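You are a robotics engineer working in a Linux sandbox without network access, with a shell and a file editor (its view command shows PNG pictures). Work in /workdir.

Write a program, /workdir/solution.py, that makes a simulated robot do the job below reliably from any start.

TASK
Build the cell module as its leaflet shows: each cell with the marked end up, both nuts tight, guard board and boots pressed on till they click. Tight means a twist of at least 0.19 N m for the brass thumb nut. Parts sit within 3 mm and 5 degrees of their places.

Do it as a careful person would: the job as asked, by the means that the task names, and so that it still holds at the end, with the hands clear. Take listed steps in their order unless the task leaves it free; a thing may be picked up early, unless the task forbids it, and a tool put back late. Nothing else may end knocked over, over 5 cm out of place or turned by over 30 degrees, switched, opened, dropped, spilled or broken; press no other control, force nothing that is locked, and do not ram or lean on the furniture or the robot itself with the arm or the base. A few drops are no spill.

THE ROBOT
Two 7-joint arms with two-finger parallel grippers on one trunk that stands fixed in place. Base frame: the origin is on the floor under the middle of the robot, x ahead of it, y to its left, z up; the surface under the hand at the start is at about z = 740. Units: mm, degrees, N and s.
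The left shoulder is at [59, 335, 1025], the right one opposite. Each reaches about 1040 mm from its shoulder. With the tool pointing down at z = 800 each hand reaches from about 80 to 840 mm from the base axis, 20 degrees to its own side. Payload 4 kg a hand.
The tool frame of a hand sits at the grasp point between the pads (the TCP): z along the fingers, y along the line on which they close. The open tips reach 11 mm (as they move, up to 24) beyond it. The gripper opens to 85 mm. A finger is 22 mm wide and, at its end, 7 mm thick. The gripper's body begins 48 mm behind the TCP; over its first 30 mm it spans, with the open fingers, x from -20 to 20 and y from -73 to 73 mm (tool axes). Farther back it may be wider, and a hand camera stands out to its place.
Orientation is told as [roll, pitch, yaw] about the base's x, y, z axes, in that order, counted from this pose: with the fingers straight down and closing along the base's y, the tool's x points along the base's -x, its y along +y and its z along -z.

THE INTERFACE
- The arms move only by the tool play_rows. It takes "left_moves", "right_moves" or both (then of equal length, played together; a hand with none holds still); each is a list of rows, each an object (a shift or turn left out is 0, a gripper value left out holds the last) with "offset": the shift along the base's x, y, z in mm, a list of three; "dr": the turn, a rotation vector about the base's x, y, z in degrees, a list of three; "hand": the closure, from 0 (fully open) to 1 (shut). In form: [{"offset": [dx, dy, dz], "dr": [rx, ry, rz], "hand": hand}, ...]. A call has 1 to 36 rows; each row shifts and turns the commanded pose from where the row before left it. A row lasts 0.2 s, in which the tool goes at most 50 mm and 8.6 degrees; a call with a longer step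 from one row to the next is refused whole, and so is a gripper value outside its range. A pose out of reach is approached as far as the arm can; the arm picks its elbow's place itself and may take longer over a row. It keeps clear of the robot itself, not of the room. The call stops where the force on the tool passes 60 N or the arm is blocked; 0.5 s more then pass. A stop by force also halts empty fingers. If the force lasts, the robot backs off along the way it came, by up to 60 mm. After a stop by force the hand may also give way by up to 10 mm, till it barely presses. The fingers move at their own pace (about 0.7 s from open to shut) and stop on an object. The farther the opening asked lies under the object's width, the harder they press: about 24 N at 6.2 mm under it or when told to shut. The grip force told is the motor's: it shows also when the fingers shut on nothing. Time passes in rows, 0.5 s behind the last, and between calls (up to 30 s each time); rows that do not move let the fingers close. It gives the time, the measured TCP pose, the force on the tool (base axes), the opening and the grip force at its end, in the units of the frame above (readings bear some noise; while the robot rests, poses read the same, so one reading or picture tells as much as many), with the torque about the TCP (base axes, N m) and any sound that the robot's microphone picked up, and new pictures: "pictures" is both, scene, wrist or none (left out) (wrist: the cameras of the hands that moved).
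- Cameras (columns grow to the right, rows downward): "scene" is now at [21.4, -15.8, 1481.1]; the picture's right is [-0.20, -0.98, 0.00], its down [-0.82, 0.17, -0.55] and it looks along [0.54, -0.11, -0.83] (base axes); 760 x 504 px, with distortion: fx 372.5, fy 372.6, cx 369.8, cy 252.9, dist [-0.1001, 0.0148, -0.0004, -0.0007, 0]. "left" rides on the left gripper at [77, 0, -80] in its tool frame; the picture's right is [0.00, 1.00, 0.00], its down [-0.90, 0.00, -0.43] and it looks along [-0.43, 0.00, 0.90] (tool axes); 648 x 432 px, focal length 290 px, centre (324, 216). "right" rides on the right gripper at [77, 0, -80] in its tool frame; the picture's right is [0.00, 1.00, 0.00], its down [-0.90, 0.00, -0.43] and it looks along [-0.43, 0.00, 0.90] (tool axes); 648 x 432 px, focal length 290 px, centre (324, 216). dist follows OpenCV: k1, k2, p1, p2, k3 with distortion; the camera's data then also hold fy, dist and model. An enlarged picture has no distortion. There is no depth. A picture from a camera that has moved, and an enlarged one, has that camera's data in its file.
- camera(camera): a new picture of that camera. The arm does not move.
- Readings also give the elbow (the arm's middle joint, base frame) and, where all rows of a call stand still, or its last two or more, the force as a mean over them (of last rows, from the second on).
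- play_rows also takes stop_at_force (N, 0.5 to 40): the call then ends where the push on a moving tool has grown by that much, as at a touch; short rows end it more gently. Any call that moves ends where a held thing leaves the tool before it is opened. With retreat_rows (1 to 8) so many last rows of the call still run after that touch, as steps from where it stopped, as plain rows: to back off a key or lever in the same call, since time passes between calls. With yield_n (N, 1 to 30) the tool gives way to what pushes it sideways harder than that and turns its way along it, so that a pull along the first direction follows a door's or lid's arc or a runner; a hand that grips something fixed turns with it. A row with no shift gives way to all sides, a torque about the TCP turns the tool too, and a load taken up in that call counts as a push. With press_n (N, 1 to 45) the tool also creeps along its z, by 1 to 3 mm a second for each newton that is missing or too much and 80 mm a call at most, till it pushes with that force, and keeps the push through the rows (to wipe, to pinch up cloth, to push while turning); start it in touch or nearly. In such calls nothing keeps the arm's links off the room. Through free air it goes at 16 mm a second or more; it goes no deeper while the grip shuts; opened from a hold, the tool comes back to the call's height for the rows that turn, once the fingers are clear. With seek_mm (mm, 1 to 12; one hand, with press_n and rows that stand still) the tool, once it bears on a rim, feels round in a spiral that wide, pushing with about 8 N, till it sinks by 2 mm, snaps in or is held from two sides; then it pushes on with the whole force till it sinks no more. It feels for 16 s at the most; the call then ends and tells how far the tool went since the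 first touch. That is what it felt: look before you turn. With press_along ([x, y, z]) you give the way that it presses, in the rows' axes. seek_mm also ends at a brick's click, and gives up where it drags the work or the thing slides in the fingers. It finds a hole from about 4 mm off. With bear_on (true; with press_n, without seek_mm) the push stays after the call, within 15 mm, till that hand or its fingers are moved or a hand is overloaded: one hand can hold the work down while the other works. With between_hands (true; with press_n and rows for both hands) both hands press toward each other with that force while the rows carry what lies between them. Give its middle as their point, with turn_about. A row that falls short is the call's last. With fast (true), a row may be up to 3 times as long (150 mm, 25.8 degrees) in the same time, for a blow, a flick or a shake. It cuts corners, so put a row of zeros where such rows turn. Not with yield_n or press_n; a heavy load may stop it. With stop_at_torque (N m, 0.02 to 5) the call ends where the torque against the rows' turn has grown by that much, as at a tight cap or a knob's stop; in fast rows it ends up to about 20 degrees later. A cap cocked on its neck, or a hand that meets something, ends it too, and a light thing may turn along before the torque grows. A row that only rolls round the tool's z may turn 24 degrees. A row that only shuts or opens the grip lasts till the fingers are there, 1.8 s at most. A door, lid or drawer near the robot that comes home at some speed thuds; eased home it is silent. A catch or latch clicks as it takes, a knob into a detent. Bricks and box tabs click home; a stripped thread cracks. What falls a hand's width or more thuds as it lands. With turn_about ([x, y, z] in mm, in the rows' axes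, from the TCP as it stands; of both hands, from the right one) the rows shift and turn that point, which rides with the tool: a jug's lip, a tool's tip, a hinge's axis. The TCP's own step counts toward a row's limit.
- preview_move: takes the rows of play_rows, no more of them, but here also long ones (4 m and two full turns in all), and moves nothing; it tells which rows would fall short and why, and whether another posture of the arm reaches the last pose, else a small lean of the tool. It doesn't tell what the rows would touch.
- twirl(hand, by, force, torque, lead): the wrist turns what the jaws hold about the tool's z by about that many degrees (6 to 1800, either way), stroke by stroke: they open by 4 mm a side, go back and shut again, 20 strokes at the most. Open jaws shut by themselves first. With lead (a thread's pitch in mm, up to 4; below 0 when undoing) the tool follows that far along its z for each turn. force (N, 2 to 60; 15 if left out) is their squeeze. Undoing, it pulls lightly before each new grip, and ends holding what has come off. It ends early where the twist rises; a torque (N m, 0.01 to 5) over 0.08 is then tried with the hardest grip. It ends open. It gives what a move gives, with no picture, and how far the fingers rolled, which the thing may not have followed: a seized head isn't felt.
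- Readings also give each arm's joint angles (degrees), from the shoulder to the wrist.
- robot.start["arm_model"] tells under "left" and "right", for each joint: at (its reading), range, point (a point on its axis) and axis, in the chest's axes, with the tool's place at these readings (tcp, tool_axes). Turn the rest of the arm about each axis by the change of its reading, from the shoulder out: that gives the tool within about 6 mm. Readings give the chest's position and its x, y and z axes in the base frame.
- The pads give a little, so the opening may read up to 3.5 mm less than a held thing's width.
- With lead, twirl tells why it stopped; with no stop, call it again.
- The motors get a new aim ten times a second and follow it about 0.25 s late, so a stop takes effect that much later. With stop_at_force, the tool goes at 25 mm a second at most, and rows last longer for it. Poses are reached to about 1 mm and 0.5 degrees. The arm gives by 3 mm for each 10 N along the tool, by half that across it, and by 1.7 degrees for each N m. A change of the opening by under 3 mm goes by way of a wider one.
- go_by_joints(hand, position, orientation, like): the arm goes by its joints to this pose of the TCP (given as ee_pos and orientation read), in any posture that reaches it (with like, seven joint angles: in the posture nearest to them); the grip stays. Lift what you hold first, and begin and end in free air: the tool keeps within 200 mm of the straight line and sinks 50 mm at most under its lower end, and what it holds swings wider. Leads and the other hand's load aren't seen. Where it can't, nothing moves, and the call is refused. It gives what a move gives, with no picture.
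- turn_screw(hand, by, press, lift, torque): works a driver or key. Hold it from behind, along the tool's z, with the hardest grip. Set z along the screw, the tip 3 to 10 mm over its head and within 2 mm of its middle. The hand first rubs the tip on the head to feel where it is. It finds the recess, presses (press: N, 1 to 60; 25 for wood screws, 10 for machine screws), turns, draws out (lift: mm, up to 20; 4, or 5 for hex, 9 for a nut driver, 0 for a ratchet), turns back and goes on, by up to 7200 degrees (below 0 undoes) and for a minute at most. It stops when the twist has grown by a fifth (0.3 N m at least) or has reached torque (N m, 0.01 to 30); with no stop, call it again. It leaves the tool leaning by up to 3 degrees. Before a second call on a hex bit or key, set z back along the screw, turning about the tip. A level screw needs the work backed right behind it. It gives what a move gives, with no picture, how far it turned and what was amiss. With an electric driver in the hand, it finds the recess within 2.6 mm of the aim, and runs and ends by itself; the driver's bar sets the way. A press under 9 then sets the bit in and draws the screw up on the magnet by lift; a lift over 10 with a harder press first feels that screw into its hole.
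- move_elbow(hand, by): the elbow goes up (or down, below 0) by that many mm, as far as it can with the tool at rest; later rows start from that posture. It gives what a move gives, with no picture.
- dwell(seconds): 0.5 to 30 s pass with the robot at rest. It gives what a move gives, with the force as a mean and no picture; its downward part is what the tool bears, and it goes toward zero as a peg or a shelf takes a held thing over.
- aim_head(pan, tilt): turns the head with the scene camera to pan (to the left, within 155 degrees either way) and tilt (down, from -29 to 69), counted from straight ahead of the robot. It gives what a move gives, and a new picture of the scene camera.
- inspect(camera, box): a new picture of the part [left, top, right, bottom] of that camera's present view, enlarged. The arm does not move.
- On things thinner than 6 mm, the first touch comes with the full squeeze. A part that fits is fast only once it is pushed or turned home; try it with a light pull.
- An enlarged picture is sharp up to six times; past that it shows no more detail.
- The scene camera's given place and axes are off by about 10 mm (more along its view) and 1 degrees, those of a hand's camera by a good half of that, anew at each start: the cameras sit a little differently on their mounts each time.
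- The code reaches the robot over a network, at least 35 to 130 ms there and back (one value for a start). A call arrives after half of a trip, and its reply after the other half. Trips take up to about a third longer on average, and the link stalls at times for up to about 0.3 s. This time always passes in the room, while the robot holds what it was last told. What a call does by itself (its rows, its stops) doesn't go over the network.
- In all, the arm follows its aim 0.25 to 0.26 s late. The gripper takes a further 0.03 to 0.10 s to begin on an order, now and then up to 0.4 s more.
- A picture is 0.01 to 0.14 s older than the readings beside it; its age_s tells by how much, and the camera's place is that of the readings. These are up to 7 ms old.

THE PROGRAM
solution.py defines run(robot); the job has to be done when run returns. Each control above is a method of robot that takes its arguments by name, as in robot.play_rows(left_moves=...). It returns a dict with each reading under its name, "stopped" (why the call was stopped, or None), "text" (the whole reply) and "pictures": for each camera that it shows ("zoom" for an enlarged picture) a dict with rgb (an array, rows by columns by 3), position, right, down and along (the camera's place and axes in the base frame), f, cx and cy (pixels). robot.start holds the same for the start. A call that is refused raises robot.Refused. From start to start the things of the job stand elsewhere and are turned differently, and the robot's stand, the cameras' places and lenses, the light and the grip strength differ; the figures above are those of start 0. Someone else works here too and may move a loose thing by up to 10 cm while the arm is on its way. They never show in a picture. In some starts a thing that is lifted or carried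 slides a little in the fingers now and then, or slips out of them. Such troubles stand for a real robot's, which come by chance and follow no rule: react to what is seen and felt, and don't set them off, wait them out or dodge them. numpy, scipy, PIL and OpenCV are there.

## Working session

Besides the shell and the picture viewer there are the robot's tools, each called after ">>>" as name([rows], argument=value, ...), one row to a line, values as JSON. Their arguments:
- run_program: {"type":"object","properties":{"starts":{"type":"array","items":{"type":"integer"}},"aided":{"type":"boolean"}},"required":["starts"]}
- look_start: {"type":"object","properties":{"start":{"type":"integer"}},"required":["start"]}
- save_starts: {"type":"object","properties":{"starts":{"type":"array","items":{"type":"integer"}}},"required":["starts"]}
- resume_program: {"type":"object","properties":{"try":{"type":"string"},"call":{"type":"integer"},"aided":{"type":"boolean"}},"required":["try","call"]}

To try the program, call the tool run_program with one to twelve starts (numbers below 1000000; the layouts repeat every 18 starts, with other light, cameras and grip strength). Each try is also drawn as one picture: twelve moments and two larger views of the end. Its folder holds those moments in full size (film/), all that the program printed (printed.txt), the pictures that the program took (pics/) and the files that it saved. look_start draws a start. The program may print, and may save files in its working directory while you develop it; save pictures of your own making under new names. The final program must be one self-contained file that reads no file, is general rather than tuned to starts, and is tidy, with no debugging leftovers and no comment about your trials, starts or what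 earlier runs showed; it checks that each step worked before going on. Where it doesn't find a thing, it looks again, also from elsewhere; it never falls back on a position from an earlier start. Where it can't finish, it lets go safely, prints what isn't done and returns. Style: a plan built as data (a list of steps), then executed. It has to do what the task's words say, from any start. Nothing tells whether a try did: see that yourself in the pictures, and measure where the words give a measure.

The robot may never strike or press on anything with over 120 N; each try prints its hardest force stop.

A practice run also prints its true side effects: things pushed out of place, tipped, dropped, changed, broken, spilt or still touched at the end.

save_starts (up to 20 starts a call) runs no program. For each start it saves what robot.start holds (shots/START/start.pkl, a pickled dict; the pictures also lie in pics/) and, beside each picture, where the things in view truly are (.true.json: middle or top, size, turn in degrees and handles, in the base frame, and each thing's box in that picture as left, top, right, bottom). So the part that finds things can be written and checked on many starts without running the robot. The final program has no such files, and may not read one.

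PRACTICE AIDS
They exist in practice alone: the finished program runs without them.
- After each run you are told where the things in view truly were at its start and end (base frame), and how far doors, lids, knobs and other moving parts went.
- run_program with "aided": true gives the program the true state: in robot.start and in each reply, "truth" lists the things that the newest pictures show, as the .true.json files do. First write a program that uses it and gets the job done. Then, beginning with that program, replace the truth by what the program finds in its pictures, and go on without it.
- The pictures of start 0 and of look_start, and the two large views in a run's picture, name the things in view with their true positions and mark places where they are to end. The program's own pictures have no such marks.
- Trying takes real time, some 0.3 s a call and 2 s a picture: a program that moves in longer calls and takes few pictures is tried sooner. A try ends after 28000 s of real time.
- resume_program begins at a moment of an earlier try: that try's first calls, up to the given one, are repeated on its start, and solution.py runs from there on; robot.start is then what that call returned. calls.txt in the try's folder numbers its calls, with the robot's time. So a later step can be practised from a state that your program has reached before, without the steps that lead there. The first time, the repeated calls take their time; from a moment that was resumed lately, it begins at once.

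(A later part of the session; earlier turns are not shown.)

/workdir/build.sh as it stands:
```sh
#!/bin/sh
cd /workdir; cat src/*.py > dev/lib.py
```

>>> run_program(starts=[96,97,98,99,100,101,120,121,122,123,124,125])

```text
start 96: the program ran to its end; ended at 1556 s after 544 calls; force stops 0; side effects: none; picture: runs/035_start96/film.png
truly, at the start (base frame, mm): module base middle [508.0, -58.0, 801.0], turned 76.0 degrees; temperature sensor middle [834.0, 201.0, 763.0], turned -95.0 degrees; teal cell middle [384.0, 97.0, 775.0], turned -73.0 degrees; teal cell middle [616.0, 100.0, 781.0], turned 137.0 degrees; teal cell middle [510.0, 100.0, 781.0], turned -176.0 degrees; teal cell middle [669.0, 155.0, 781.0], turned -129.0 degrees; teal cell middle [563.0, 100.0, 781.0], turned -82.0 degrees; teal cell middle [616.0, 155.0, 781.0], turned -35.0 degrees; teal cell middle [563.0, 155.0, 781.0], turned 12.0 degrees; teal cell middle [669.0, 100.0, 781.0], turned 59.0 degrees; spacer sleeve middle [625.0, -391.0, 765.0], turned 32.0 degrees; spacer sleeve middle [423.0, -256.0, 765.0], turned -1.0 degrees; upper cell holder middle [737.0, -35.0, 760.0], turned -90.0 degrees; copper bus plate middle [635.0, 0.0, 757.0], turned -90.0 degrees; copper bus plate middle [635.0, -85.0, 757.0], turned -90.0 degrees; clamp cover middle [739.0, -235.0, 764.0], turned 76.0 degrees
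truly, at the end (base frame, mm): module base middle [508.0, -58.0, 801.0], turned 76.0 degrees; temperature sensor middle [508.0, -58.0, 781.0], turned 170.0 degrees; teal cell middle [519.0, -103.0, 793.0], turned -63.0 degrees; teal cell middle [491.0, -40.0, 793.0], turned 151.0 degrees; teal cell middle [539.0, -22.0, 793.0], turned -26.0 degrees; teal cell middle [525.0, -76.0, 793.0], turned -44.0 degrees; teal cell middle [532.0, -49.0, 793.0], turned -64.0 degrees; teal cell middle [478.0, -94.0, 793.0], turned 49.0 degrees; teal cell middle [485.0, -67.0, 793.0], turned 118.0 degrees; teal cell middle [498.0, -12.0, 793.0], turned 147.0 degrees; spacer sleeve middle [491.0, -128.0, 783.0], turned -150.0 degrees; spacer sleeve middle [526.0, 12.0, 783.0], turned 61.0 degrees; upper cell holder middle [509.0, -57.0, 822.0], turned 76.0 degrees; copper bus plate middle [515.0, -30.0, 829.0], turned 76.0 degrees; copper bus plate middle [502.0, -84.0, 829.0], turned 77.0 degrees; clamp cover middle [508.0, -57.0, 837.0], turned 76.0 degrees
thumb nut: the nut is not on its post
The module is built.

start 97: the program ran to its end; ended at 1367 s after 532 calls; force stops 0; side effects: none; picture: runs/035_start97/film.png
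truly, at the start (base frame, mm): module base middle [438.0, -6.0, 798.0], turned 105.0 degrees; temperature sensor middle [567.0, -81.0, 769.0], turned -3.0 degrees; teal cell middle [441.0, 194.0, 775.0], turned -31.0 degrees; teal cell middle [616.0, 150.0, 781.0], turned 137.0 degrees; teal cell middle [510.0, 150.0, 781.0], turned -176.0 degrees; teal cell middle [669.0, 205.0, 781.0], turned -129.0 degrees; teal cell middle [569.0, 31.0, 781.0], turned -158.0 degrees; teal cell middle [616.0, 205.0, 781.0], turned -35.0 degrees; teal cell middle [563.0, 205.0, 781.0], turned 12.0 degrees; teal cell middle [669.0, 150.0, 781.0], turned 59.0 degrees; spacer sleeve middle [712.0, -320.0, 771.0], turned 164.0 degrees; spacer sleeve middle [675.0, -217.0, 771.0], turned 147.0 degrees; upper cell holder middle [737.0, 15.0, 760.0], turned -90.0 degrees; copper bus plate middle [635.0, 50.0, 757.0], turned -90.0 degrees; copper bus plate middle [635.0, -35.0, 757.0], turned -90.0 degrees; clamp cover middle [472.0, -252.0, 761.0], turned 18.0 degrees
truly, at the end (base frame, mm): module base middle [437.0, -5.0, 798.0], turned 105.0 degrees; temperature sensor middle [438.0, -5.0, 778.0], turned -141.0 degrees; teal cell middle [414.0, 3.0, 789.0], turned -41.0 degrees; teal cell middle [454.0, 13.0, 791.0], turned -160.0 degrees; teal cell middle [461.0, -13.0, 791.0], turned 45.0 degrees; teal cell middle [447.0, 40.0, 791.0], turned 170.0 degrees; teal cell middle [469.0, -41.0, 792.0], turned -64.0 degrees; teal cell middle [428.0, -52.0, 790.0], turned -25.0 degrees; teal cell middle [406.0, 30.0, 789.0], turned 32.0 degrees; teal cell middle [421.0, -25.0, 790.0], turned -12.0 degrees; spacer sleeve middle [420.0, 64.0, 779.0], turned 58.0 degrees; spacer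 sleeve middle [456.0, -75.0, 781.0], turned 174.0 degrees; upper cell holder middle [436.0, -6.0, 820.0], turned 105.0 degrees; copper bus plate middle [429.0, 21.0, 826.0], turned -75.0 degrees; copper bus plate middle [443.0, -33.0, 827.0], turned -75.0 degrees; clamp cover middle [436.0, -5.0, 835.0], turned -75.0 degrees
temperature sensor: the sensor is not seen in its seat
The module is built.

start 98: the program did not end by itself; ended at 160 s after 57 calls; force stops 0; side effects: none; picture: runs/035_start98/film.png
truly, at the start (base frame, mm): module base middle [472.0, -75.0, 798.0], turned 1.0 degrees; temperature sensor middle [491.0, 50.0, 763.0], turned 147.0 degrees; teal cell middle [446.0, 193.0, 775.0], turned 72.0 degrees; teal cell middle [690.0, 156.0, 781.0], turned 86.0 degrees; teal cell middle [560.0, 200.0, 781.0], turned -176.0 degrees; teal cell middle [719.0, 255.0, 781.0], turned -129.0 degrees; teal cell middle [616.0, 153.0, 781.0], turned -135.0 degrees; teal cell middle [666.0, 255.0, 781.0], turned -35.0 degrees; teal cell middle [613.0, 255.0, 781.0], turned 12.0 degrees; teal cell middle [719.0, 200.0, 781.0], turned 59.0 degrees; spacer sleeve middle [836.0, -126.0, 771.0], turned 96.0 degrees; spacer sleeve middle [668.0, -265.0, 771.0], turned 120.0 degrees; upper cell holder middle [787.0, 65.0, 760.0], turned -90.0 degrees; copper bus plate middle [685.0, 100.0, 757.0], turned -90.0 degrees; copper bus plate middle [685.0, 15.0, 757.0], turned -90.0 degrees; clamp cover middle [787.0, -150.0, 764.0], turned -90.0 degrees
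truly, at the end (base frame, mm): module base middle [472.0, -75.0, 798.0], turned 1.0 degrees; temperature sensor middle [491.0, 50.0, 763.0], turned 147.0 degrees; teal cell middle [446.0, 193.0, 775.0], turned 72.0 degrees; teal cell middle [690.0, 156.0, 781.0], turned 86.0 degrees; teal cell middle [560.0, 200.0, 781.0], turned -176.0 degrees; teal cell middle [719.0, 255.0, 781.0], turned -129.0 degrees; teal cell middle [616.0, 153.0, 781.0], turned -135.0 degrees; teal cell middle [666.0, 255.0, 781.0], turned -35.0 degrees; teal cell middle [613.0, 255.0, 781.0], turned 12.0 degrees; teal cell middle [719.0, 200.0, 781.0], turned 59.0 degrees; spacer sleeve middle [836.0, -126.0, 771.0], turned 96.0 degrees; spacer sleeve middle [668.0, -265.0, 771.0], turned 120.0 degrees; upper cell holder middle [787.0, 65.0, 760.0], turned -90.0 degrees; copper bus plate middle [685.0, 100.0, 757.0], turned -90.0 degrees; copper bus plate middle [685.0, 15.0, 757.0], turned -90.0 degrees; clamp cover middle [787.0, -150.0, 764.0], turned -90.0 degrees

start 99: the program ran to its end; ended at 1347 s after 542 calls; force stops 0; side effects: none; picture: runs/035_start99/film.png
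truly, at the start (base frame, mm): module base middle [487.0, 34.0, 798.0], turned -175.0 degrees; temperature sensor middle [462.0, 119.0, 763.0], turned 71.0 degrees; teal cell middle [566.0, 202.0, 781.0], turned 90.0 degrees; teal cell middle [668.0, 104.0, 781.0], turned -90.0 degrees; teal cell middle [566.0, 147.0, 781.0], turned -176.0 degrees; teal cell middle [725.0, 203.0, 781.0], turned -129.0 degrees; teal cell middle [619.0, 147.0, 781.0], turned -82.0 degrees; teal cell middle [672.0, 202.0, 781.0], turned -35.0 degrees; teal cell middle [619.0, 202.0, 781.0], turned 12.0 degrees; teal cell middle [725.0, 148.0, 781.0], turned 59.0 degrees; spacer sleeve middle [392.0, -252.0, 765.0], turned 81.0 degrees; spacer sleeve middle [562.0, -186.0, 771.0], turned 124.0 degrees; upper cell holder middle [786.0, -10.0, 760.0], turned -87.0 degrees; copper bus plate middle [692.0, 47.0, 757.0], turned -90.0 degrees; copper bus plate middle [692.0, -38.0, 757.0], turned -90.0 degrees; clamp cover middle [794.0, -202.0, 764.0], turned -90.0 degrees
truly, at the end (base frame, mm): module base middle [487.0, 34.0, 798.0], turned -175.0 degrees; temperature sensor middle [488.0, 34.0, 778.0], turned 56.0 degrees; teal cell middle [472.0, 54.0, 790.0], turned 28.0 degrees; teal cell middle [528.0, 59.0, 791.0], turned 24.0 degrees; teal cell middle [500.0, 56.0, 791.0], turned -178.0 degrees; teal cell middle [444.0, 52.0, 789.0], turned 12.0 degrees; teal cell middle [531.0, 17.0, 791.0], turned 8.0 degrees; teal cell middle [475.0, 12.0, 790.0], turned -61.0 degrees; teal cell middle [503.0, 14.0, 791.0], turned -66.0 degrees; teal cell middle [447.0, 10.0, 789.0], turned -40.0 degrees; spacer sleeve middle [416.0, 29.0, 778.0], turned -117.0 degrees; spacer sleeve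 middle [560.0, 40.0, 782.0], turned 4.0 degrees; upper cell holder middle [487.0, 34.0, 820.0], turned -176.0 degrees; copper bus plate middle [515.0, 36.0, 827.0], turned -176.0 degrees; copper bus plate middle [459.0, 33.0, 825.0], turned -176.0 degrees; clamp cover middle [487.0, 34.0, 835.0], turned 5.0 degrees
The module is built.

start 100: the program ran to its end; ended at 1381 s after 553 calls; force stops 0; side effects: none; picture: runs/035_start100/film.png
truly, at the start (base frame, mm): module base middle [418.0, -89.0, 798.0], turned 155.0 degrees; temperature sensor middle [656.0, 102.0, 769.0], turned 64.0 degrees; teal cell middle [289.0, 165.0, 775.0], turned 71.0 degrees; teal cell middle [608.0, 111.0, 781.0], turned 176.0 degrees; teal cell middle [513.0, 146.0, 781.0], turned -176.0 degrees; teal cell middle [672.0, 201.0, 781.0], turned -129.0 degrees; teal cell middle [530.0, 103.0, 781.0], turned 29.0 degrees; teal cell middle [619.0, 201.0, 781.0], turned -35.0 degrees; teal cell middle [566.0, 201.0, 781.0], turned 12.0 degrees; teal cell middle [672.0, 146.0, 781.0], turned 59.0 degrees; spacer sleeve middle [651.0, -348.0, 767.0], turned -10.0 degrees; spacer sleeve middle [755.0, -321.0, 771.0], turned -115.0 degrees; upper cell holder middle [747.0, 25.0, 760.0], turned 93.0 degrees; copper bus plate middle [638.0, 46.0, 757.0], turned -90.0 degrees; copper bus plate middle [638.0, -39.0, 757.0], turned -90.0 degrees; clamp cover middle [766.0, -194.0, 764.0], turned 98.0 degrees
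truly, at the end (base frame, mm): module base middle [417.0, -90.0, 798.0], turned 155.0 degrees; temperature sensor middle [418.0, -90.0, 778.0], turned 4.0 degrees; teal cell middle [446.0, -127.0, 791.0], turned 103.0 degrees; teal cell middle [421.0, -115.0, 791.0], turned 80.0 degrees; teal cell middle [370.0, -91.0, 789.0], turned -21.0 degrees; teal cell middle [464.0, -89.0, 791.0], turned -90.0 degrees; teal cell middle [414.0, -65.0, 790.0], turned -52.0 degrees; teal cell middle [388.0, -53.0, 789.0], turned 2.0 degrees; teal cell middle [439.0, -77.0, 791.0], turned 156.0 degrees; spacer sleeve middle [353.0, -59.0, 778.0], turned 49.0 degrees; spacer sleeve middle [483.0, -121.0, 782.0], turned 105.0 degrees; upper cell holder middle [417.0, -89.0, 820.0], turned -25.0 degrees; copper bus plate middle [391.0, -77.0, 825.0], turned -25.0 degrees; copper bus plate middle [442.0, -101.0, 827.0], turned -26.0 degrees; clamp cover middle [416.0, -89.0, 835.0], turned 154.0 degrees; brass thumb nut middle [351.0, -58.0, 848.0], turned -44.0 degrees
The module is built.

start 101: the program ran to its end; ended at 1524 s after 610 calls; force stops 0; side effects: none; picture: runs/035_start101/film.png
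truly, at the start (base frame, mm): module base middle [575.0, 10.0, 801.0], turned -90.0 degrees; temperature sensor middle [568.0, 258.0, 760.0], turned 96.0 degrees; teal cell middle [390.0, 140.0, 775.0], turned 23.0 degrees; teal cell middle [666.0, 200.0, 781.0], turned 137.0 degrees; teal cell middle [560.0, 200.0, 781.0], turned -176.0 degrees; teal cell middle [719.0, 255.0, 781.0], turned -129.0 degrees; teal cell middle [604.0, 160.0, 781.0], turned -11.0 degrees; teal cell middle [666.0, 255.0, 781.0], turned -35.0 degrees; teal cell middle [613.0, 255.0, 781.0], turned 12.0 degrees; teal cell middle [719.0, 200.0, 781.0], turned 59.0 degrees; spacer sleeve middle [749.0, -56.0, 771.0], turned -15.0 degrees; spacer sleeve middle [473.0, -50.0, 747.0], turned 100.0 degrees; upper cell holder middle [787.0, 65.0, 760.0], turned -90.0 degrees; copper bus plate middle [685.0, 100.0, 757.0], turned -90.0 degrees; copper bus plate middle [685.0, 15.0, 757.0], turned -90.0 degrees; clamp cover middle [806.0, -210.0, 764.0], turned -80.0 degrees
truly, at the end (base frame, mm): module base middle [576.0, 10.0, 801.0], turned -90.0 degrees; temperature sensor middle [576.0, 10.0, 781.0], turned 97.0 degrees; teal cell middle [597.0, -4.0, 793.0], turned 32.0 degrees; teal cell middle [555.0, -4.0, 793.0], turned -137.0 degrees; teal cell middle [597.0, 24.0, 793.0], turned 122.0 degrees; teal cell middle [597.0, -32.0, 793.0], turned 145.0 degrees; teal cell middle [555.0, 52.0, 793.0], turned 121.0 degrees; teal cell middle [596.0, 52.0, 793.0], turned -31.0 degrees; teal cell middle [554.0, 24.0, 793.0], turned -30.0 degrees; teal cell middle [555.0, -32.0, 793.0], turned -10.0 degrees; spacer sleeve middle [575.0, 82.0, 783.0], turned -87.0 degrees; spacer sleeve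 middle [576.0, -62.0, 783.0], turned -108.0 degrees; upper cell holder middle [576.0, 9.0, 822.0], turned 90.0 degrees; copper bus plate middle [576.0, 37.0, 829.0], turned -90.0 degrees; copper bus plate middle [576.0, -19.0, 829.0], turned 90.0 degrees; clamp cover middle [576.0, 10.0, 837.0], turned -90.0 degrees
spacer sleeve: the sleeve is not seen in its seat
The module is built.

start 120: the program ran to its end; ended at 1548 s after 615 calls; force stops 0; side effects: none; picture: runs/035_start120/film.png
truly, at the start (base frame, mm): module base middle [465.0, -83.0, 798.0], turned 35.0 degrees; temperature sensor middle [765.0, -102.0, 769.0], turned 30.0 degrees; teal cell middle [475.0, 192.0, 751.0], turned 90.0 degrees; teal cell middle [637.0, 107.0, 781.0], turned 163.0 degrees; teal cell middle [560.0, 150.0, 781.0], turned -176.0 degrees; teal cell middle [719.0, 205.0, 781.0], turned -129.0 degrees; teal cell middle [590.0, 103.0, 781.0], turned 95.0 degrees; teal cell middle [666.0, 205.0, 781.0], turned -35.0 degrees; teal cell middle [613.0, 205.0, 781.0], turned 12.0 degrees; teal cell middle [719.0, 150.0, 781.0], turned 59.0 degrees; spacer sleeve middle [463.0, 90.0, 765.0], turned 121.0 degrees; spacer sleeve middle [440.0, -282.0, 765.0], turned -129.0 degrees; upper cell holder middle [787.0, 15.0, 760.0], turned -90.0 degrees; copper bus plate middle [685.0, 50.0, 757.0], turned -90.0 degrees; copper bus plate middle [685.0, -35.0, 757.0], turned -90.0 degrees; clamp cover middle [783.0, -230.0, 764.0], turned -103.0 degrees
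truly, at the end (base frame, mm): module base middle [464.0, -84.0, 798.0], turned 36.0 degrees; teal cell middle [464.0, -58.0, 791.0], turned 131.0 degrees; teal cell middle [418.0, -91.0, 789.0], turned 158.0 degrees; teal cell middle [441.0, -75.0, 790.0], turned -43.0 degrees; teal cell middle [511.0, -76.0, 792.0], turned 103.0 degrees; teal cell middle [442.0, -125.0, 789.0], turned -178.0 degrees; teal cell middle [488.0, -93.0, 791.0], turned -17.0 degrees; teal cell middle [465.0, -109.0, 790.0], turned 179.0 degrees; teal cell middle [486.0, -42.0, 791.0], turned 49.0 degrees; spacer sleeve middle [406.0, -125.0, 778.0], turned -175.0 degrees; spacer sleeve middle [524.0, -42.0, 782.0], turned -141.0 degrees; upper cell holder middle [464.0, -84.0, 820.0], turned -144.0 degrees; copper bus plate middle [441.0, -101.0, 825.0], turned -145.0 degrees; copper bus plate middle [487.0, -68.0, 827.0], turned 35.0 degrees; clamp cover middle [463.0, -84.0, 835.0], turned 36.0 degrees; brass thumb nut middle [522.0, -42.0, 852.0], turned 62.0 degrees
thumb nut: the nut slipped out of the fingers
The module is built.

start 121: the program ran to its end; ended at 1493 s after 589 calls; force stops 0; side effects: none; picture: runs/035_start121/film.png
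truly, at the start (base frame, mm): module base middle [442.0, -21.0, 799.0], turned -156.0 degrees; temperature sensor middle [805.0, 74.0, 763.0], turned -173.0 degrees; teal cell middle [281.0, 145.0, 775.0], turned -82.0 degrees; teal cell middle [599.0, -68.0, 781.0], turned 24.0 degrees; teal cell middle [510.0, 200.0, 781.0], turned -176.0 degrees; teal cell middle [669.0, 255.0, 781.0], turned -129.0 degrees; teal cell middle [563.0, 200.0, 781.0], turned -82.0 degrees; teal cell middle [616.0, 255.0, 781.0], turned -35.0 degrees; teal cell middle [563.0, 255.0, 781.0], turned 12.0 degrees; teal cell middle [669.0, 200.0, 781.0], turned 59.0 degrees; spacer sleeve middle [679.0, -293.0, 765.0], turned -137.0 degrees; spacer sleeve middle [466.0, -251.0, 771.0], turned 126.0 degrees; upper cell holder middle [737.0, 65.0, 760.0], turned -90.0 degrees; copper bus plate middle [635.0, 100.0, 757.0], turned -90.0 degrees; copper bus plate middle [635.0, 15.0, 757.0], turned -90.0 degrees; clamp cover middle [737.0, -150.0, 764.0], turned -90.0 degrees
truly, at the end (base frame, mm): module base middle [443.0, -22.0, 799.0], turned -156.0 degrees; temperature sensor middle [443.0, -22.0, 779.0], turned 70.0 degrees; teal cell middle [490.0, -24.0, 792.0], turned 125.0 degrees; teal cell middle [413.0, -58.0, 790.0], turned 90.0 degrees; teal cell middle [396.0, -19.0, 789.0], turned -172.0 degrees; teal cell middle [472.0, 14.0, 792.0], turned 29.0 degrees; teal cell middle [422.0, -8.0, 790.0], turned 0.0 degrees; teal cell middle [464.0, -36.0, 791.0], turned -64.0 degrees; teal cell middle [447.0, 3.0, 791.0], turned -31.0 degrees; spacer sleeve middle [377.0, -50.0, 778.0], turned 142.0 degrees; spacer sleeve middle [509.0, 7.0, 783.0], turned 120.0 degrees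; upper cell holder middle [442.0, -22.0, 820.0], turned -156.0 degrees; copper bus plate middle [467.0, -11.0, 827.0], turned -156.0 degrees; copper bus plate middle [415.0, -33.0, 826.0], turned -156.0 degrees; clamp cover middle [442.0, -21.0, 835.0], turned 24.0 degrees; brass thumb nut middle [375.0, -51.0, 848.0], turned -37.0 degrees
The module is built.

start 122: the program ran to its end; ended at 1842 s after 668 calls; force stops 0; side effects: none; picture: runs/035_start122/film.png
truly, at the start (base frame, mm): module base middle [420.0, 53.0, 798.0], turned -37.0 degrees; temperature sensor middle [513.0, 312.0, 769.0], turned 46.0 degrees; teal cell middle [413.0, 339.0, 751.0], turned -93.0 degrees; teal cell middle [616.0, 250.0, 781.0], turned 137.0 degrees; teal cell middle [510.0, 250.0, 781.0], turned -176.0 degrees; teal cell middle [669.0, 305.0, 781.0], turned -129.0 degrees; teal cell middle [563.0, 250.0, 781.0], turned -82.0 degrees; teal cell middle [616.0, 305.0, 781.0], turned -35.0 degrees; teal cell middle [563.0, 305.0, 781.0], turned 12.0 degrees; teal cell middle [669.0, 250.0, 781.0], turned 59.0 degrees; spacer sleeve middle [808.0, -110.0, 765.0], turned 59.0 degrees; spacer sleeve middle [678.0, -58.0, 771.0], turned 74.0 degrees; upper cell holder middle [737.0, 115.0, 760.0], turned -90.0 degrees; copper bus plate middle [635.0, 150.0, 757.0], turned -90.0 degrees; copper bus plate middle [635.0, 65.0, 757.0], turned -90.0 degrees; clamp cover middle [737.0, -100.0, 764.0], turned -90.0 degrees
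truly, at the end (base frame, mm): module base middle [419.0, 53.0, 798.0], turned -37.0 degrees; temperature sensor middle [419.0, 53.0, 778.0], turned -10.0 degrees; teal cell middle [443.0, 61.0, 791.0], turned -79.0 degrees; teal cell middle [418.0, 27.0, 791.0], turned 131.0 degrees; teal cell middle [466.0, 45.0, 792.0], turned -179.0 degrees; teal cell middle [395.0, 45.0, 790.0], turned -163.0 degrees; teal cell middle [399.0, 95.0, 789.0], turned 175.0 degrees; teal cell middle [373.0, 61.0, 789.0], turned -76.0 degrees; teal cell middle [440.0, 11.0, 792.0], turned 88.0 degrees; teal cell middle [421.0, 78.0, 790.0], turned -7.0 degrees; spacer sleeve middle [477.0, 9.0, 783.0], turned -113.0 degrees; spacer sleeve middle [362.0, 96.0, 778.0], turned -68.0 degrees; upper cell holder middle [419.0, 53.0, 820.0], turned 143.0 degrees; copper bus plate middle [441.0, 36.0, 827.0], turned -37.0 degrees; copper bus plate middle [396.0, 71.0, 826.0], turned -37.0 degrees; clamp cover middle [419.0, 54.0, 835.0], turned -37.0 degrees
guard board: the board slipped out of the fingers
The module is built.

start 123: the program ran to its end; ended at 1304 s after 554 calls; force stops 0; side effects: none; picture: runs/035_start123/film.png
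truly, at the start (base frame, mm): module base middle [575.0, 10.0, 801.0], turned -90.0 degrees; temperature sensor middle [829.0, 202.0, 769.0], turned -163.0 degrees; teal cell middle [363.0, 204.0, 775.0], turned 114.0 degrees; teal cell middle [666.0, 200.0, 781.0], turned 137.0 degrees; teal cell middle [560.0, 200.0, 781.0], turned -176.0 degrees; teal cell middle [719.0, 255.0, 781.0], turned -129.0 degrees; teal cell middle [592.0, 156.0, 781.0], turned -3.0 degrees; teal cell middle [666.0, 255.0, 781.0], turned -35.0 degrees; teal cell middle [613.0, 255.0, 781.0], turned 12.0 degrees; teal cell middle [719.0, 200.0, 781.0], turned 59.0 degrees; spacer sleeve middle [596.0, -222.0, 771.0], turned 21.0 degrees; spacer sleeve middle [493.0, -204.0, 765.0], turned 36.0 degrees; upper cell holder middle [787.0, 65.0, 760.0], turned -90.0 degrees; copper bus plate middle [685.0, 100.0, 757.0], turned -90.0 degrees; copper bus plate middle [685.0, 15.0, 757.0], turned -90.0 degrees; clamp cover middle [787.0, -150.0, 764.0], turned -90.0 degrees
truly, at the end (base frame, mm): module base middle [575.0, 10.0, 801.0], turned -90.0 degrees; temperature sensor middle [575.0, 10.0, 781.0], turned 72.0 degrees; teal cell middle [596.0, -4.0, 793.0], turned 154.0 degrees; teal cell middle [596.0, 52.0, 793.0], turned -174.0 degrees; teal cell middle [597.0, 24.0, 793.0], turned 98.0 degrees; teal cell middle [555.0, -32.0, 793.0], turned -137.0 degrees; teal cell middle [555.0, 52.0, 793.0], turned 108.0 degrees; teal cell middle [555.0, -4.0, 793.0], turned -20.0 degrees; teal cell middle [555.0, 24.0, 793.0], turned -47.0 degrees; teal cell middle [596.0, -32.0, 793.0], turned -81.0 degrees; spacer sleeve middle [575.0, 82.0, 783.0], turned 2.0 degrees; spacer sleeve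 middle [575.0, -62.0, 783.0], turned 78.0 degrees; upper cell holder middle [576.0, 10.0, 822.0], turned 90.0 degrees; copper bus plate middle [576.0, 37.0, 829.0], turned -90.0 degrees; copper bus plate middle [576.0, -18.0, 829.0], turned 90.0 degrees; clamp cover middle [575.0, 10.0, 837.0], turned -90.0 degrees
The module is built.

start 124: the program ran to its end; ended at 2278 s after 788 calls; force stops 0; side effects: none; picture: runs/035_start124/film.png
truly, at the start (base frame, mm): module base middle [447.0, 0.0, 799.0], turned -36.0 degrees; temperature sensor middle [786.0, -130.0, 769.0], turned -73.0 degrees; teal cell middle [313.0, 140.0, 775.0], turned -143.0 degrees; teal cell middle [616.0, 150.0, 781.0], turned 137.0 degrees; teal cell middle [510.0, 150.0, 781.0], turned -176.0 degrees; teal cell middle [669.0, 205.0, 781.0], turned -129.0 degrees; teal cell middle [563.0, 150.0, 781.0], turned -82.0 degrees; teal cell middle [616.0, 205.0, 781.0], turned -35.0 degrees; teal cell middle [563.0, 205.0, 781.0], turned 12.0 degrees; teal cell middle [669.0, 150.0, 781.0], turned 59.0 degrees; spacer sleeve middle [730.0, -315.0, 771.0], turned 44.0 degrees; spacer sleeve middle [637.0, -343.0, 765.0], turned 3.0 degrees; upper cell holder middle [737.0, 15.0, 760.0], turned -90.0 degrees; copper bus plate middle [635.0, 50.0, 757.0], turned -90.0 degrees; copper bus plate middle [635.0, -35.0, 757.0], turned -90.0 degrees; clamp cover middle [737.0, -200.0, 764.0], turned -90.0 degrees
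truly, at the end (base frame, mm): module base middle [446.0, 1.0, 799.0], turned -36.0 degrees; teal cell middle [469.0, 9.0, 792.0], turned 153.0 degrees; teal cell middle [445.0, -25.0, 791.0], turned 155.0 degrees; teal cell middle [422.0, -8.0, 790.0], turned 63.0 degrees; teal cell middle [468.0, -41.0, 792.0], turned 177.0 degrees; teal cell middle [399.0, 8.0, 789.0], turned -147.0 degrees; teal cell middle [425.0, 42.0, 790.0], turned -39.0 degrees; teal cell middle [447.0, 26.0, 791.0], turned -6.0 degrees; teal cell middle [493.0, -7.0, 792.0], turned 9.0 degrees; spacer sleeve middle [388.0, 43.0, 779.0], turned -117.0 degrees; spacer sleeve middle [505.0, -42.0, 783.0], turned -83.0 degrees; upper cell holder middle [445.0, 0.0, 820.0], turned 144.0 degrees; copper bus plate middle [468.0, -17.0, 828.0], turned -36.0 degrees; copper bus plate middle [423.0, 17.0, 826.0], turned -36.0 degrees; clamp cover middle [444.0, 1.0, 835.0], turned -36.0 degrees; brass thumb nut middle [386.0, 43.0, 849.0], turned -141.0 degrees
temperature sensor: the sensor could not be gripped where it lay
temperature sensor: the sensor could not be gripped where it lay
temperature sensor: the sensor could not be gripped where it lay
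temperature sensor: the sensor could not be gripped where it lay
temperature sensor: the sensor could not be gripped where it lay
temperature sensor: the sensor could not be gripped where it lay
temperature sensor: the sensor could not be gripped where it lay
The module is built.

start 125: the program ran to its end; ended at 1489 s after 612 calls; force stops 0; side effects: none; picture: runs/035_start125/film.png
truly, at the start (base frame, mm): module base middle [505.0, -41.0, 798.0], turned -73.0 degrees; temperature sensor middle [725.0, 109.0, 769.0], turned -64.0 degrees; teal cell middle [561.0, 231.0, 781.0], turned -30.0 degrees; teal cell middle [683.0, 54.0, 781.0], turned 87.0 degrees; teal cell middle [610.0, 150.0, 781.0], turned -176.0 degrees; teal cell middle [769.0, 205.0, 781.0], turned -129.0 degrees; teal cell middle [667.0, 11.0, 781.0], turned 86.0 degrees; teal cell middle [716.0, 205.0, 781.0], turned -35.0 degrees; teal cell middle [663.0, 205.0, 781.0], turned 12.0 degrees; teal cell middle [769.0, 150.0, 781.0], turned 59.0 degrees; spacer sleeve middle [491.0, -320.0, 765.0], turned -79.0 degrees; spacer sleeve middle [665.0, -237.0, 771.0], turned -139.0 degrees; upper cell holder middle [837.0, 15.0, 760.0], turned -90.0 degrees; copper bus plate middle [735.0, 50.0, 757.0], turned -90.0 degrees; copper bus plate middle [735.0, -35.0, 757.0], turned -90.0 degrees; clamp cover middle [837.0, -200.0, 764.0], turned -90.0 degrees
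truly, at the end (base frame, mm): module base middle [505.0, -40.0, 798.0], turned -73.0 degrees; temperature sensor middle [505.0, -41.0, 778.0], turned 10.0 degrees; teal cell middle [473.0, -6.0, 789.0], turned -128.0 degrees; teal cell middle [529.0, -47.0, 791.0], turned -159.0 degrees; teal cell middle [521.0, -21.0, 790.0], turned 78.0 degrees; teal cell middle [497.0, -86.0, 791.0], turned 172.0 degrees; teal cell middle [489.0, -60.0, 790.0], turned -177.0 degrees; teal cell middle [512.0, 6.0, 789.0], turned -120.0 degrees; teal cell middle [481.0, -33.0, 790.0], turned 32.0 degrees; teal cell middle [537.0, -75.0, 791.0], turned 3.0 degrees; spacer sleeve middle [526.0, -109.0, 782.0], turned -118.0 degrees; spacer sleeve middle [484.0, 29.0, 778.0], turned -130.0 degrees; upper cell holder middle [505.0, -40.0, 820.0], turned 107.0 degrees; copper bus plate middle [497.0, -13.0, 825.0], turned 107.0 degrees; copper bus plate middle [513.0, -66.0, 827.0], turned -73.0 degrees; clamp cover middle [505.0, -40.0, 835.0], turned -73.0 degrees
cell with - up: the cell slipped out of the fingers
upper holder: the fingers did not get hold of the holder
The module is built.
```

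```bash
cd /workdir; ls -la --time-style=full-iso runs/035_start98 runs/035_start98/pics | cut -c24- | (head -12; tail -4); cat runs/035_start98/printed.txt; tail -5 runs/035_start98/calls.txt; for d in runs/035_*; do echo $d $(stat -c %y $d/solution.py | cut -c12-19) $(stat -c %y $d/film.png | cut -c12-19); done; dmesg 2>/dev/null | tail -5; cat /sys/fs/cgroup/memory.events /sys/fs/cgroup/memory.peak /sys/fs/cgroup/memory.max 2>/dev/null; free -m; df -h /workdir /tmp | cat
```

```text
ent    4096 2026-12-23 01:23:57.156856936 +0000 .
ent    4096 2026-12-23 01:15:31.256832751 +0000 ..
ent    1089 1970-01-01 00:00:00.000000000 +0000 calls.txt
ent    4096 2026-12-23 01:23:57.028856930 +0000 film
ent 1472047 1970-01-01 00:00:00.000000000 +0000 film.png
ent    4096 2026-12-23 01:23:51.188856651 +0000 pics
ent       0 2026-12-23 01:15:30.461399908 +0000 printed.txt
ent   90772 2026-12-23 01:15:30.113353659 +0000 solution.py


53 150.6 s inspect
54 155.9 s play_rows
55 156.0 s inspect
56 159.5 s play_rows
57 159.5 s inspect
runs/035_start100 01:15:03 00:00:00
runs/035_start101 01:15:03 00:00:00
runs/035_start120 01:15:28 00:00:00
runs/035_start121 01:15:30 00:00:00
runs/035_start122 01:15:03 00:00:00
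runs/035_start123 01:14:38 00:00:00
runs/035_start124 01:14:38 00:00:00
runs/035_start125 01:14:39 00:00:00
runs/035_start96 01:15:01 00:00:00
runs/035_start97 01:15:31 00:00:00
runs/035_start98 01:15:30 00:00:00
runs/035_start99 01:14:39 00:00:00
               total        used        free      shared  buff/cache   available
Mem:            3984         408        2864          13         968        3576
Swap:              0           0           0
Filesystem      Size  Used Avail Use% Mounted on
/dev/vda        252G   18G   65G  22% /
/dev/vda        252G   18G   65G  22% /
```

View /workdir/runs/035_start124/film.png

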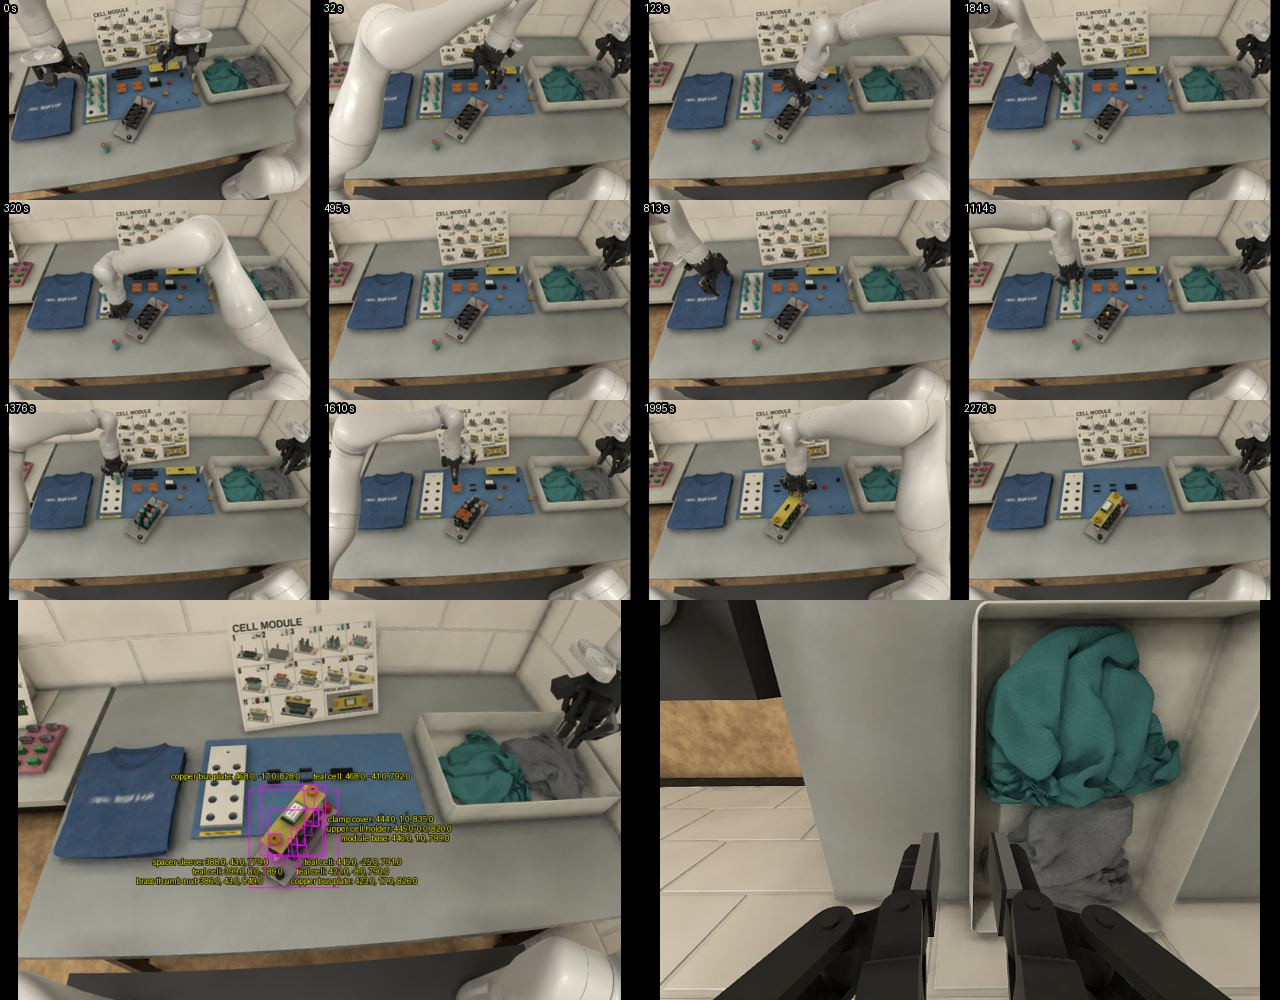

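```bash
cd /workdir; ls; cat mk.sh; ls runs | tail -20; cat src/*.py | diff - /tmp/clean_v1.py && echo same; wc -l src/*.py; free -m
```

```text
build.sh
dev
lg
mk.sh
mont.py
pics
runs
shots
sm
solution.py
src
start0
#!/bin/sh
# mk.sh [x_file]: development build of solution.py
cd /workdir && ./build.sh && cat dev/lib.py dev/harness.py dev/${1:-x_run}.py > solution.py && python -c "import ast;ast.parse(open('solution.py').read())"
031_start91
031_start92
031_start93
031_start94
031_start95
032_start92
033_start92
034_start92
035_start100
035_start101
035_start120
035_start121
035_start122
035_start123
035_start124
035_start125
035_start96
035_start97
035_start98
035_start99
same
  267 src/a_geom.py
   79 src/b_models.py
  424 src/c_vision.py
  255 src/d_robot.py
  215 src/e_bench.py
  218 src/f_grips.py
  287 src/g_job.py
 1745 total
               total        used        free      shared  buff/cache   available
Mem:            3984         364        3037          13         840        3620
Swap:              0           0           0
```

```bash
cd /workdir; cat src/g_job.py
```

```text
# ---------------------------------------------------------------- the job

ATTEMPTS, SEATED = 14, 2.2
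PITCH, TIGHT, LAST_TWIST = 1.0, 0.23, 0.35
SLIDES = [pose((x, 0, z + 15), rot(lean * Y)) @ pose(-15 * Z) for x in (-6, 0, 6) for z in (0, 6, 12) for lean in (-12, 0, 12)]


class Builder:
    """Carries out the steps of the plan."""

    def __init__(self, robot):
        self.rig = Rig(robot)
        self.bench = Bench(self.rig)
        self.planner = Planner(self.bench)
        self.subject, self.fumbles = None, 0

    def carry_out(self, step):
        """Works at a step till it is done, looking afresh after each setback."""
        self.rig.sounds.clear()
        self.planner.tried.clear()
        self.fumbles = 0
        for attempt in range(ATTEMPTS):
            try:
                if not self.bench.module:
                    self.bench.first_survey()
                elif attempt:
                    self.clear_hands()
                    self.bench.review(self.subject)
                return self.bench.build_in(self.fit(step), step.seat)
            except Trouble as trouble:
                print(f'{step.name}: {trouble}')
        raise Trouble(f'{ATTEMPTS} attempts at the {step.name} have failed')

    def clear_hands(self):
        """Sets down what the hands hold, at a free place or else on whatever is under it, and parks the arms."""
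        for arm in self.rig.arms * 3:
            if arm.load:
                with suppress(Trouble):
                    self.set_down(arm, self.planner.resting_place(arm))
        for arm in self.rig.arms:
            if arm.load:
                for _ in range(3):
                    arm.press(-Z, 5, 5)
                arm.let_go(Z)
        self.bench.park()

    def fit(self, step):
        """Gets a part into its seat, going on with one that is there already, and returns it."""
        item = next((item for item in self.bench.loose(step.kind) if self.is_started(item, step)), None)
        if item and self.height(item, step) < SEATED and (step.finish is Builder.release or self.rig.latched):
            return item
        arm = self.grip_in_place(item, step) if item else self.fetch(step)
        if not (item and self.push_in(arm, step)):
            self.insert(arm, step)
        item = arm.load
        step.finish(self, arm, step)
        item.pose = self.seat(step)
        if not self.watch(arm, item) or self.height(item, step) > SEATED:
            raise Trouble(f'the {item.kind} is not seen in its seat')
        return item

    def seat(self, step, height=0):
        return self.bench.base.pose @ shifted(step.seat, height * Z)

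    def offset(self, item, step):
        return item.centre - apply(self.seat(step), item.model.middle)

    def height(self, item, step):
        """How far a part is above its seat."""
        return self.offset(item, step) @ self.bench.up

    def is_started(self, item, step):
        """Whether a part is in its seat or on the way into it."""
        height = self.height(item, step)
        gaps = [gap(item.pose @ turn, self.seat(step, height)) for turn in symmetries(item.kind)]
        return -5 < height < step.entry - 1 and any(distance < 4 and turn < 12 for distance, turn in gaps)

    def fetch(self, step):
        """Picks up a part so that it can go into its seat, if need be by way of free places; returns the arm."""
        for _ in range(4):
            items, goal = self.bench.strays(step.kind) or self.bench.loose(step.kind), self.seat(step, step.short)
            if not items:
                raise Trouble(f'no {step.kind} is in sight')
            self.subject = items[0]
            move = self.planner.route(items, goal, step.finish is Builder.tighten)
            if move.arm is None or self.fumbles >= 2:
                self.drag(move.item or items[0])
                raise Trouble(f'the {step.kind} could not be gripped where it lay')
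            self.grip(move)
            move.arm.lift(25 * Z)
            if move.goal is goal:
                return move.arm
            if move.goal is None:
                self.turn_over(move.arm)
            else:
                self.set_down(move.arm, move.goal)
        raise Trouble(f'the {step.kind} does not come to lie as needed')

    def drag(self, item):
        """Draws a part out of a tight spot with the shut fingers."""
        self.subject, self.fumbles = item, 0
        arm, tool, stroke = self.planner.drag(item)
        self.bench.travel(arm, shifted(tool, 35 * Z), 0)
        arm.approach(shifted(tool, 12 * Z), 2)
        for seconds in (2.4, 1, 1, 1):
            arm.press(-Z, 5, seconds)
            if arm.play(line(arm.pose, stroke / 4, 3), stop_at_force=10)['stopped']:
                break
        arm.move(shifted(arm.pose, 50 * Z), 15)

    def turn_over(self, giver):
        """Hands the held part to the other hand, which sets it down the right way up."""
        item = giver.load
        self.measure_load(giver)
        move = self.planner.meeting(giver, item, giver.in_hand, giver.width)
        if move.arm is None:
            raise Trouble(f'the {item.kind} sits askew in the fingers')
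        self.bench.travel(giver, giver.holding_at(move.goal))
        tool = item.pose @ move.pick
        self.bench.travel(move.arm, tool @ pose(-80 * Z), move.grip.width + PICK_PLAY)
        move.arm.approach(tool @ pose(-28 * Z), 1.5)
        move.arm.approach(tool, 1.1)
        move.arm.take(item, move.grip.width)
        giver.let_go(-giver.pose[:3, 2])
        self.clear_hands()
        self.bench.review(item)

    def grip(self, move):
        """Looks once more from close by and grips the part."""
        bench, arm, item = self.bench, move.arm, move.item
        self.subject, up = item, way_out(item.pose @ move.pick)
        self.planner.tried.append(item.pose @ move.pick)
        bench.travel(arm, shifted(item.pose @ move.pick, HOVER * up), move.grip.width + PICK_PLAY)
        views = [arm.view(item)]
        spin = 0.01 if item.model.round and stance_of(item.pose) == 'upright' else 5
        refine([[item]], views, bench.things, FAR, (*SLIDING[:5], spin))
        if is_missed(item, views, bench.things):
            raise Trouble(f'the {item.kind} is no longer where it was')
        tool = item.pose @ move.pick
        self.fumbles += 1
        arm.approach(shifted(tool, 28 * up), 3)
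        arm.approach(tool, 1.1)
        if move.grip.depth < FIRM_DEPTH and bench.relief(item).headroom(apply(tool, arm.outline)) < 3:
            arm.press(-up, 8, 1.8)
        item.pose = tool @ inverse(move.place)
        arm.take(item, move.grip.width)
        self.fumbles = 0

    def grip_in_place(self, item, step):
        move = self.planner.in_place(item, self.rig.arms, step.finish is Builder.tighten)
        self.grip(move)
        return move.arm

    def measure_load(self, arm):
        """Finds how the held part sits in the fingers, also if it has slid; returns whether it is seen there."""
        item, tool = arm.load, arm.pose
        views, others = [arm.view(item)], without(self.bench.things, item)
        trials = [Item(item.kind, tool @ slide @ arm.in_hand) for slide in SLIDES]
        refine([[item]], views, others, FAR, (1, 1, 1, 0.5, 1, 0.5), tool[:3, :3])
        refine([[trial] for trial in trials], views, others, FAR, (4, 0.5, 4, 0.5, 8, 0.5), tool[:3, :3])
        item.pose = max([item, *trials], key=lambda trial: agreement(trial, views, others).edges + 0.07 * (trial is item)).pose
        arm.in_hand = inverse(tool) @ item.pose
        return not is_missed(item, views, others)

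    def set_down(self, arm, place):
        item = arm.load
        self.bench.travel(arm, arm.holding_at(shifted(place, 35 * Z)))
        self.measure_load(arm)
        arm.approach(arm.holding_at(shifted(place, 16 * Z)), 3)
        arm.press(-Z, 5, 2.4)
        arm.let_go(way_out(arm.pose))
        item.pose = place

    def insert(self, arm, step):
        """Lines the held part up with its seat, by a picture of both, and pushes it in."""
        bench, item = self.bench, arm.load
        self.planner.tried.append(arm.holding_at(self.seat(step, step.short)))
        bench.travel(arm, arm.holding_at(self.seat(step, max(step.entry + 16, 45))))
        for _ in range(2):
            if not self.measure_load(arm):
                raise Trouble(f'the {item.kind} sits askew in the fingers')
            bench.track_module(arm)
            for height in (9, 4):
                arm.move(arm.holding_at(self.seat(step, step.entry + height)), 15)
            if self.push_in(arm, step):
                return
        raise Trouble(f'the {item.kind} does not go in')

    def push_in(self, arm, step):
        """Creeps down till the held part is in, feeling round where it sticks; else draws it out again."""
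        item, up, stalls = arm.load, self.bench.up, 0
        while length(np.cross(self.offset(item, step), up)) < 6:
            height = self.height(item, step)
            if height < step.short + 2 or self.rig.latched:
                arm.press(-up, 6, 0.8)
                return True
            if stalls == 3:
                break
            options = {'seek_mm': 3} if stalls == 2 else {}
            arm.press(-up, 12 if stalls else 8, min(height - step.short, 30) / 16 * (height < step.entry), **options)
            sunk = height - self.height(item, step)
            stalls = 0 if sunk > 5 else stalls + (sunk < 1)
        arm.lift(max(step.entry + 16 - self.height(item, step), 5) * up)
        return False

    def watch(self, arm, item):
        """Measures in a picture how high a part sits in the module; returns whether it is seen there."""
        bench = self.bench
        views = bench.track_module(arm, item)
        refine([[item]], views, bench.things, FAR, (0.1, 0.1, 3, 0.1, 0.1, 0.1), bench.base.pose[:3, :3])
        return is_seen(item, views, bench.things)

    def release(self, arm, step):
        arm.let_go(self.bench.up)

    def tighten(self, arm, step):
        """Runs a nut down, setting the hand back on its axis now and then, till it takes the twist on its seat."""
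        item, arm.load = arm.load, None
        for _ in range(10):
            stopped = self.rig.call('twirl', hand=arm.name, by=540, torque=TIGHT, lead=PITCH)['stopped']
            if arm.opening < arm.width - 6 or not self.watch(arm, item):
                raise Trouble('the nut is not on its post')
            if 'torque asked' in (stopped or '') and self.height(item, step) < SEATED:
                self.rig.call('twirl', hand=arm.name, by=90, torque=LAST_TWIST, lead=PITCH)
                return arm.move(shifted(arm.pose, 60 * self.bench.up), 15)
            item.pose = self.seat(step, np.clip(self.height(item, step), 0, step.entry))
            tools = item.pose @ symmetries(item.kind) @ grips(item.kind)[0].tool
            arm.move(min(tools, key=lambda tool: gap(tool, arm.pose)[1]))
        raise Trouble('the nut does not get tight')

    def click(self, arm, step):
        """Presses a part home, first in the grip and then with the finger tips, till it has clicked and stays so."""
        item, up = arm.load, self.bench.up
        if not self.rig.latched:
            arm.press(-up, 12, 1.2)
            arm.press(-up, 5, 0.8)
        arm.let_go(up)
        if not self.rig.latched:
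            self.poke(arm, item, step)

    def poke(self, arm, item, step):
        """Presses harder and harder with the shut fingers on a part that stands in its seat."""
        item.pose, up = self.seat(step, step.entry / 4), self.bench.up
        if not self.watch(arm, item):
            raise Trouble(f'the {item.kind} is not seen in its seat')
        self.planner.tried.clear()
        move = self.planner.in_place(item, [arm])
        self.bench.travel(arm, shifted(item.pose @ move.pick, 32 * up), 0)
        for force, seconds in ((5, 2), (15, 1.6), (25, 1.6), (35, 1.6)):
            if not self.rig.latched:
                arm.press(-up, force, seconds)
        arm.move(shifted(arm.pose, 50 * up), 15)
        if not self.rig.latched:
            raise Trouble(f'the {item.kind} has not clicked')


# seat: the part's pose in the base's frame. entry: how far above the seat it first meets the module.
# short: how far above the seat the fingers or the thread stop it. finish: what is done from there.
Step = namedtuple('Step', 'name kind seat entry short finish', defaults=[0, Builder.release])
PLAN = [
    Step('temperature sensor', 'sensor', pose((0, 0, 12)), 22),
    *(Step('cell with + up', 'cell', pose((x, y, 12)), 22) for x in (-42, 14) for y in ROWS),
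    *(Step('cell with - up', 'cell', pose((x, y, 12)) @ MODELS['cell'].flip, 22) for x in (-14, 42) for y in ROWS),
    *(Step('spacer sleeve', 'sleeve', pose((x, 0, 12)), 98) for x in POSTS),
    Step('upper holder', 'holder', pose((0, 0, 62)), 48),
    *(Step('bus plate', 'plate', pose((x, 0, 82)), 9, 5.5) for x in (-28, 28)),
    Step('clamp cover', 'cover', pose((0, 0, 74)), 36),
    *(Step('thumb nut', 'nut', pose((x, 0, 100)), 10, 3.6, Builder.tighten) for x in POSTS),
    Step('guard board', 'board', pose((0, 0, 104)), 8, 0, Builder.click),
    *(Step(f'{colour} boot', f'{colour} boot', pose((*at, 15.7)), 15, 0, Builder.click) for colour, at in TERMINALS.items()),
]


def run(robot):
    builder, remaining = Builder(robot), list(PLAN)
    try:
        while remaining:
            builder.carry_out(remaining[0])
            remaining.pop(0)
        print('The module is built.')
    except Trouble as trouble:
        print(f"Stopped: {trouble}. Not done: {', '.join(step.name for step in remaining)}.")
    try:
        builder.clear_hands()
    except Trouble as trouble:
        print(f'The hands are not parked: {trouble}.')
```

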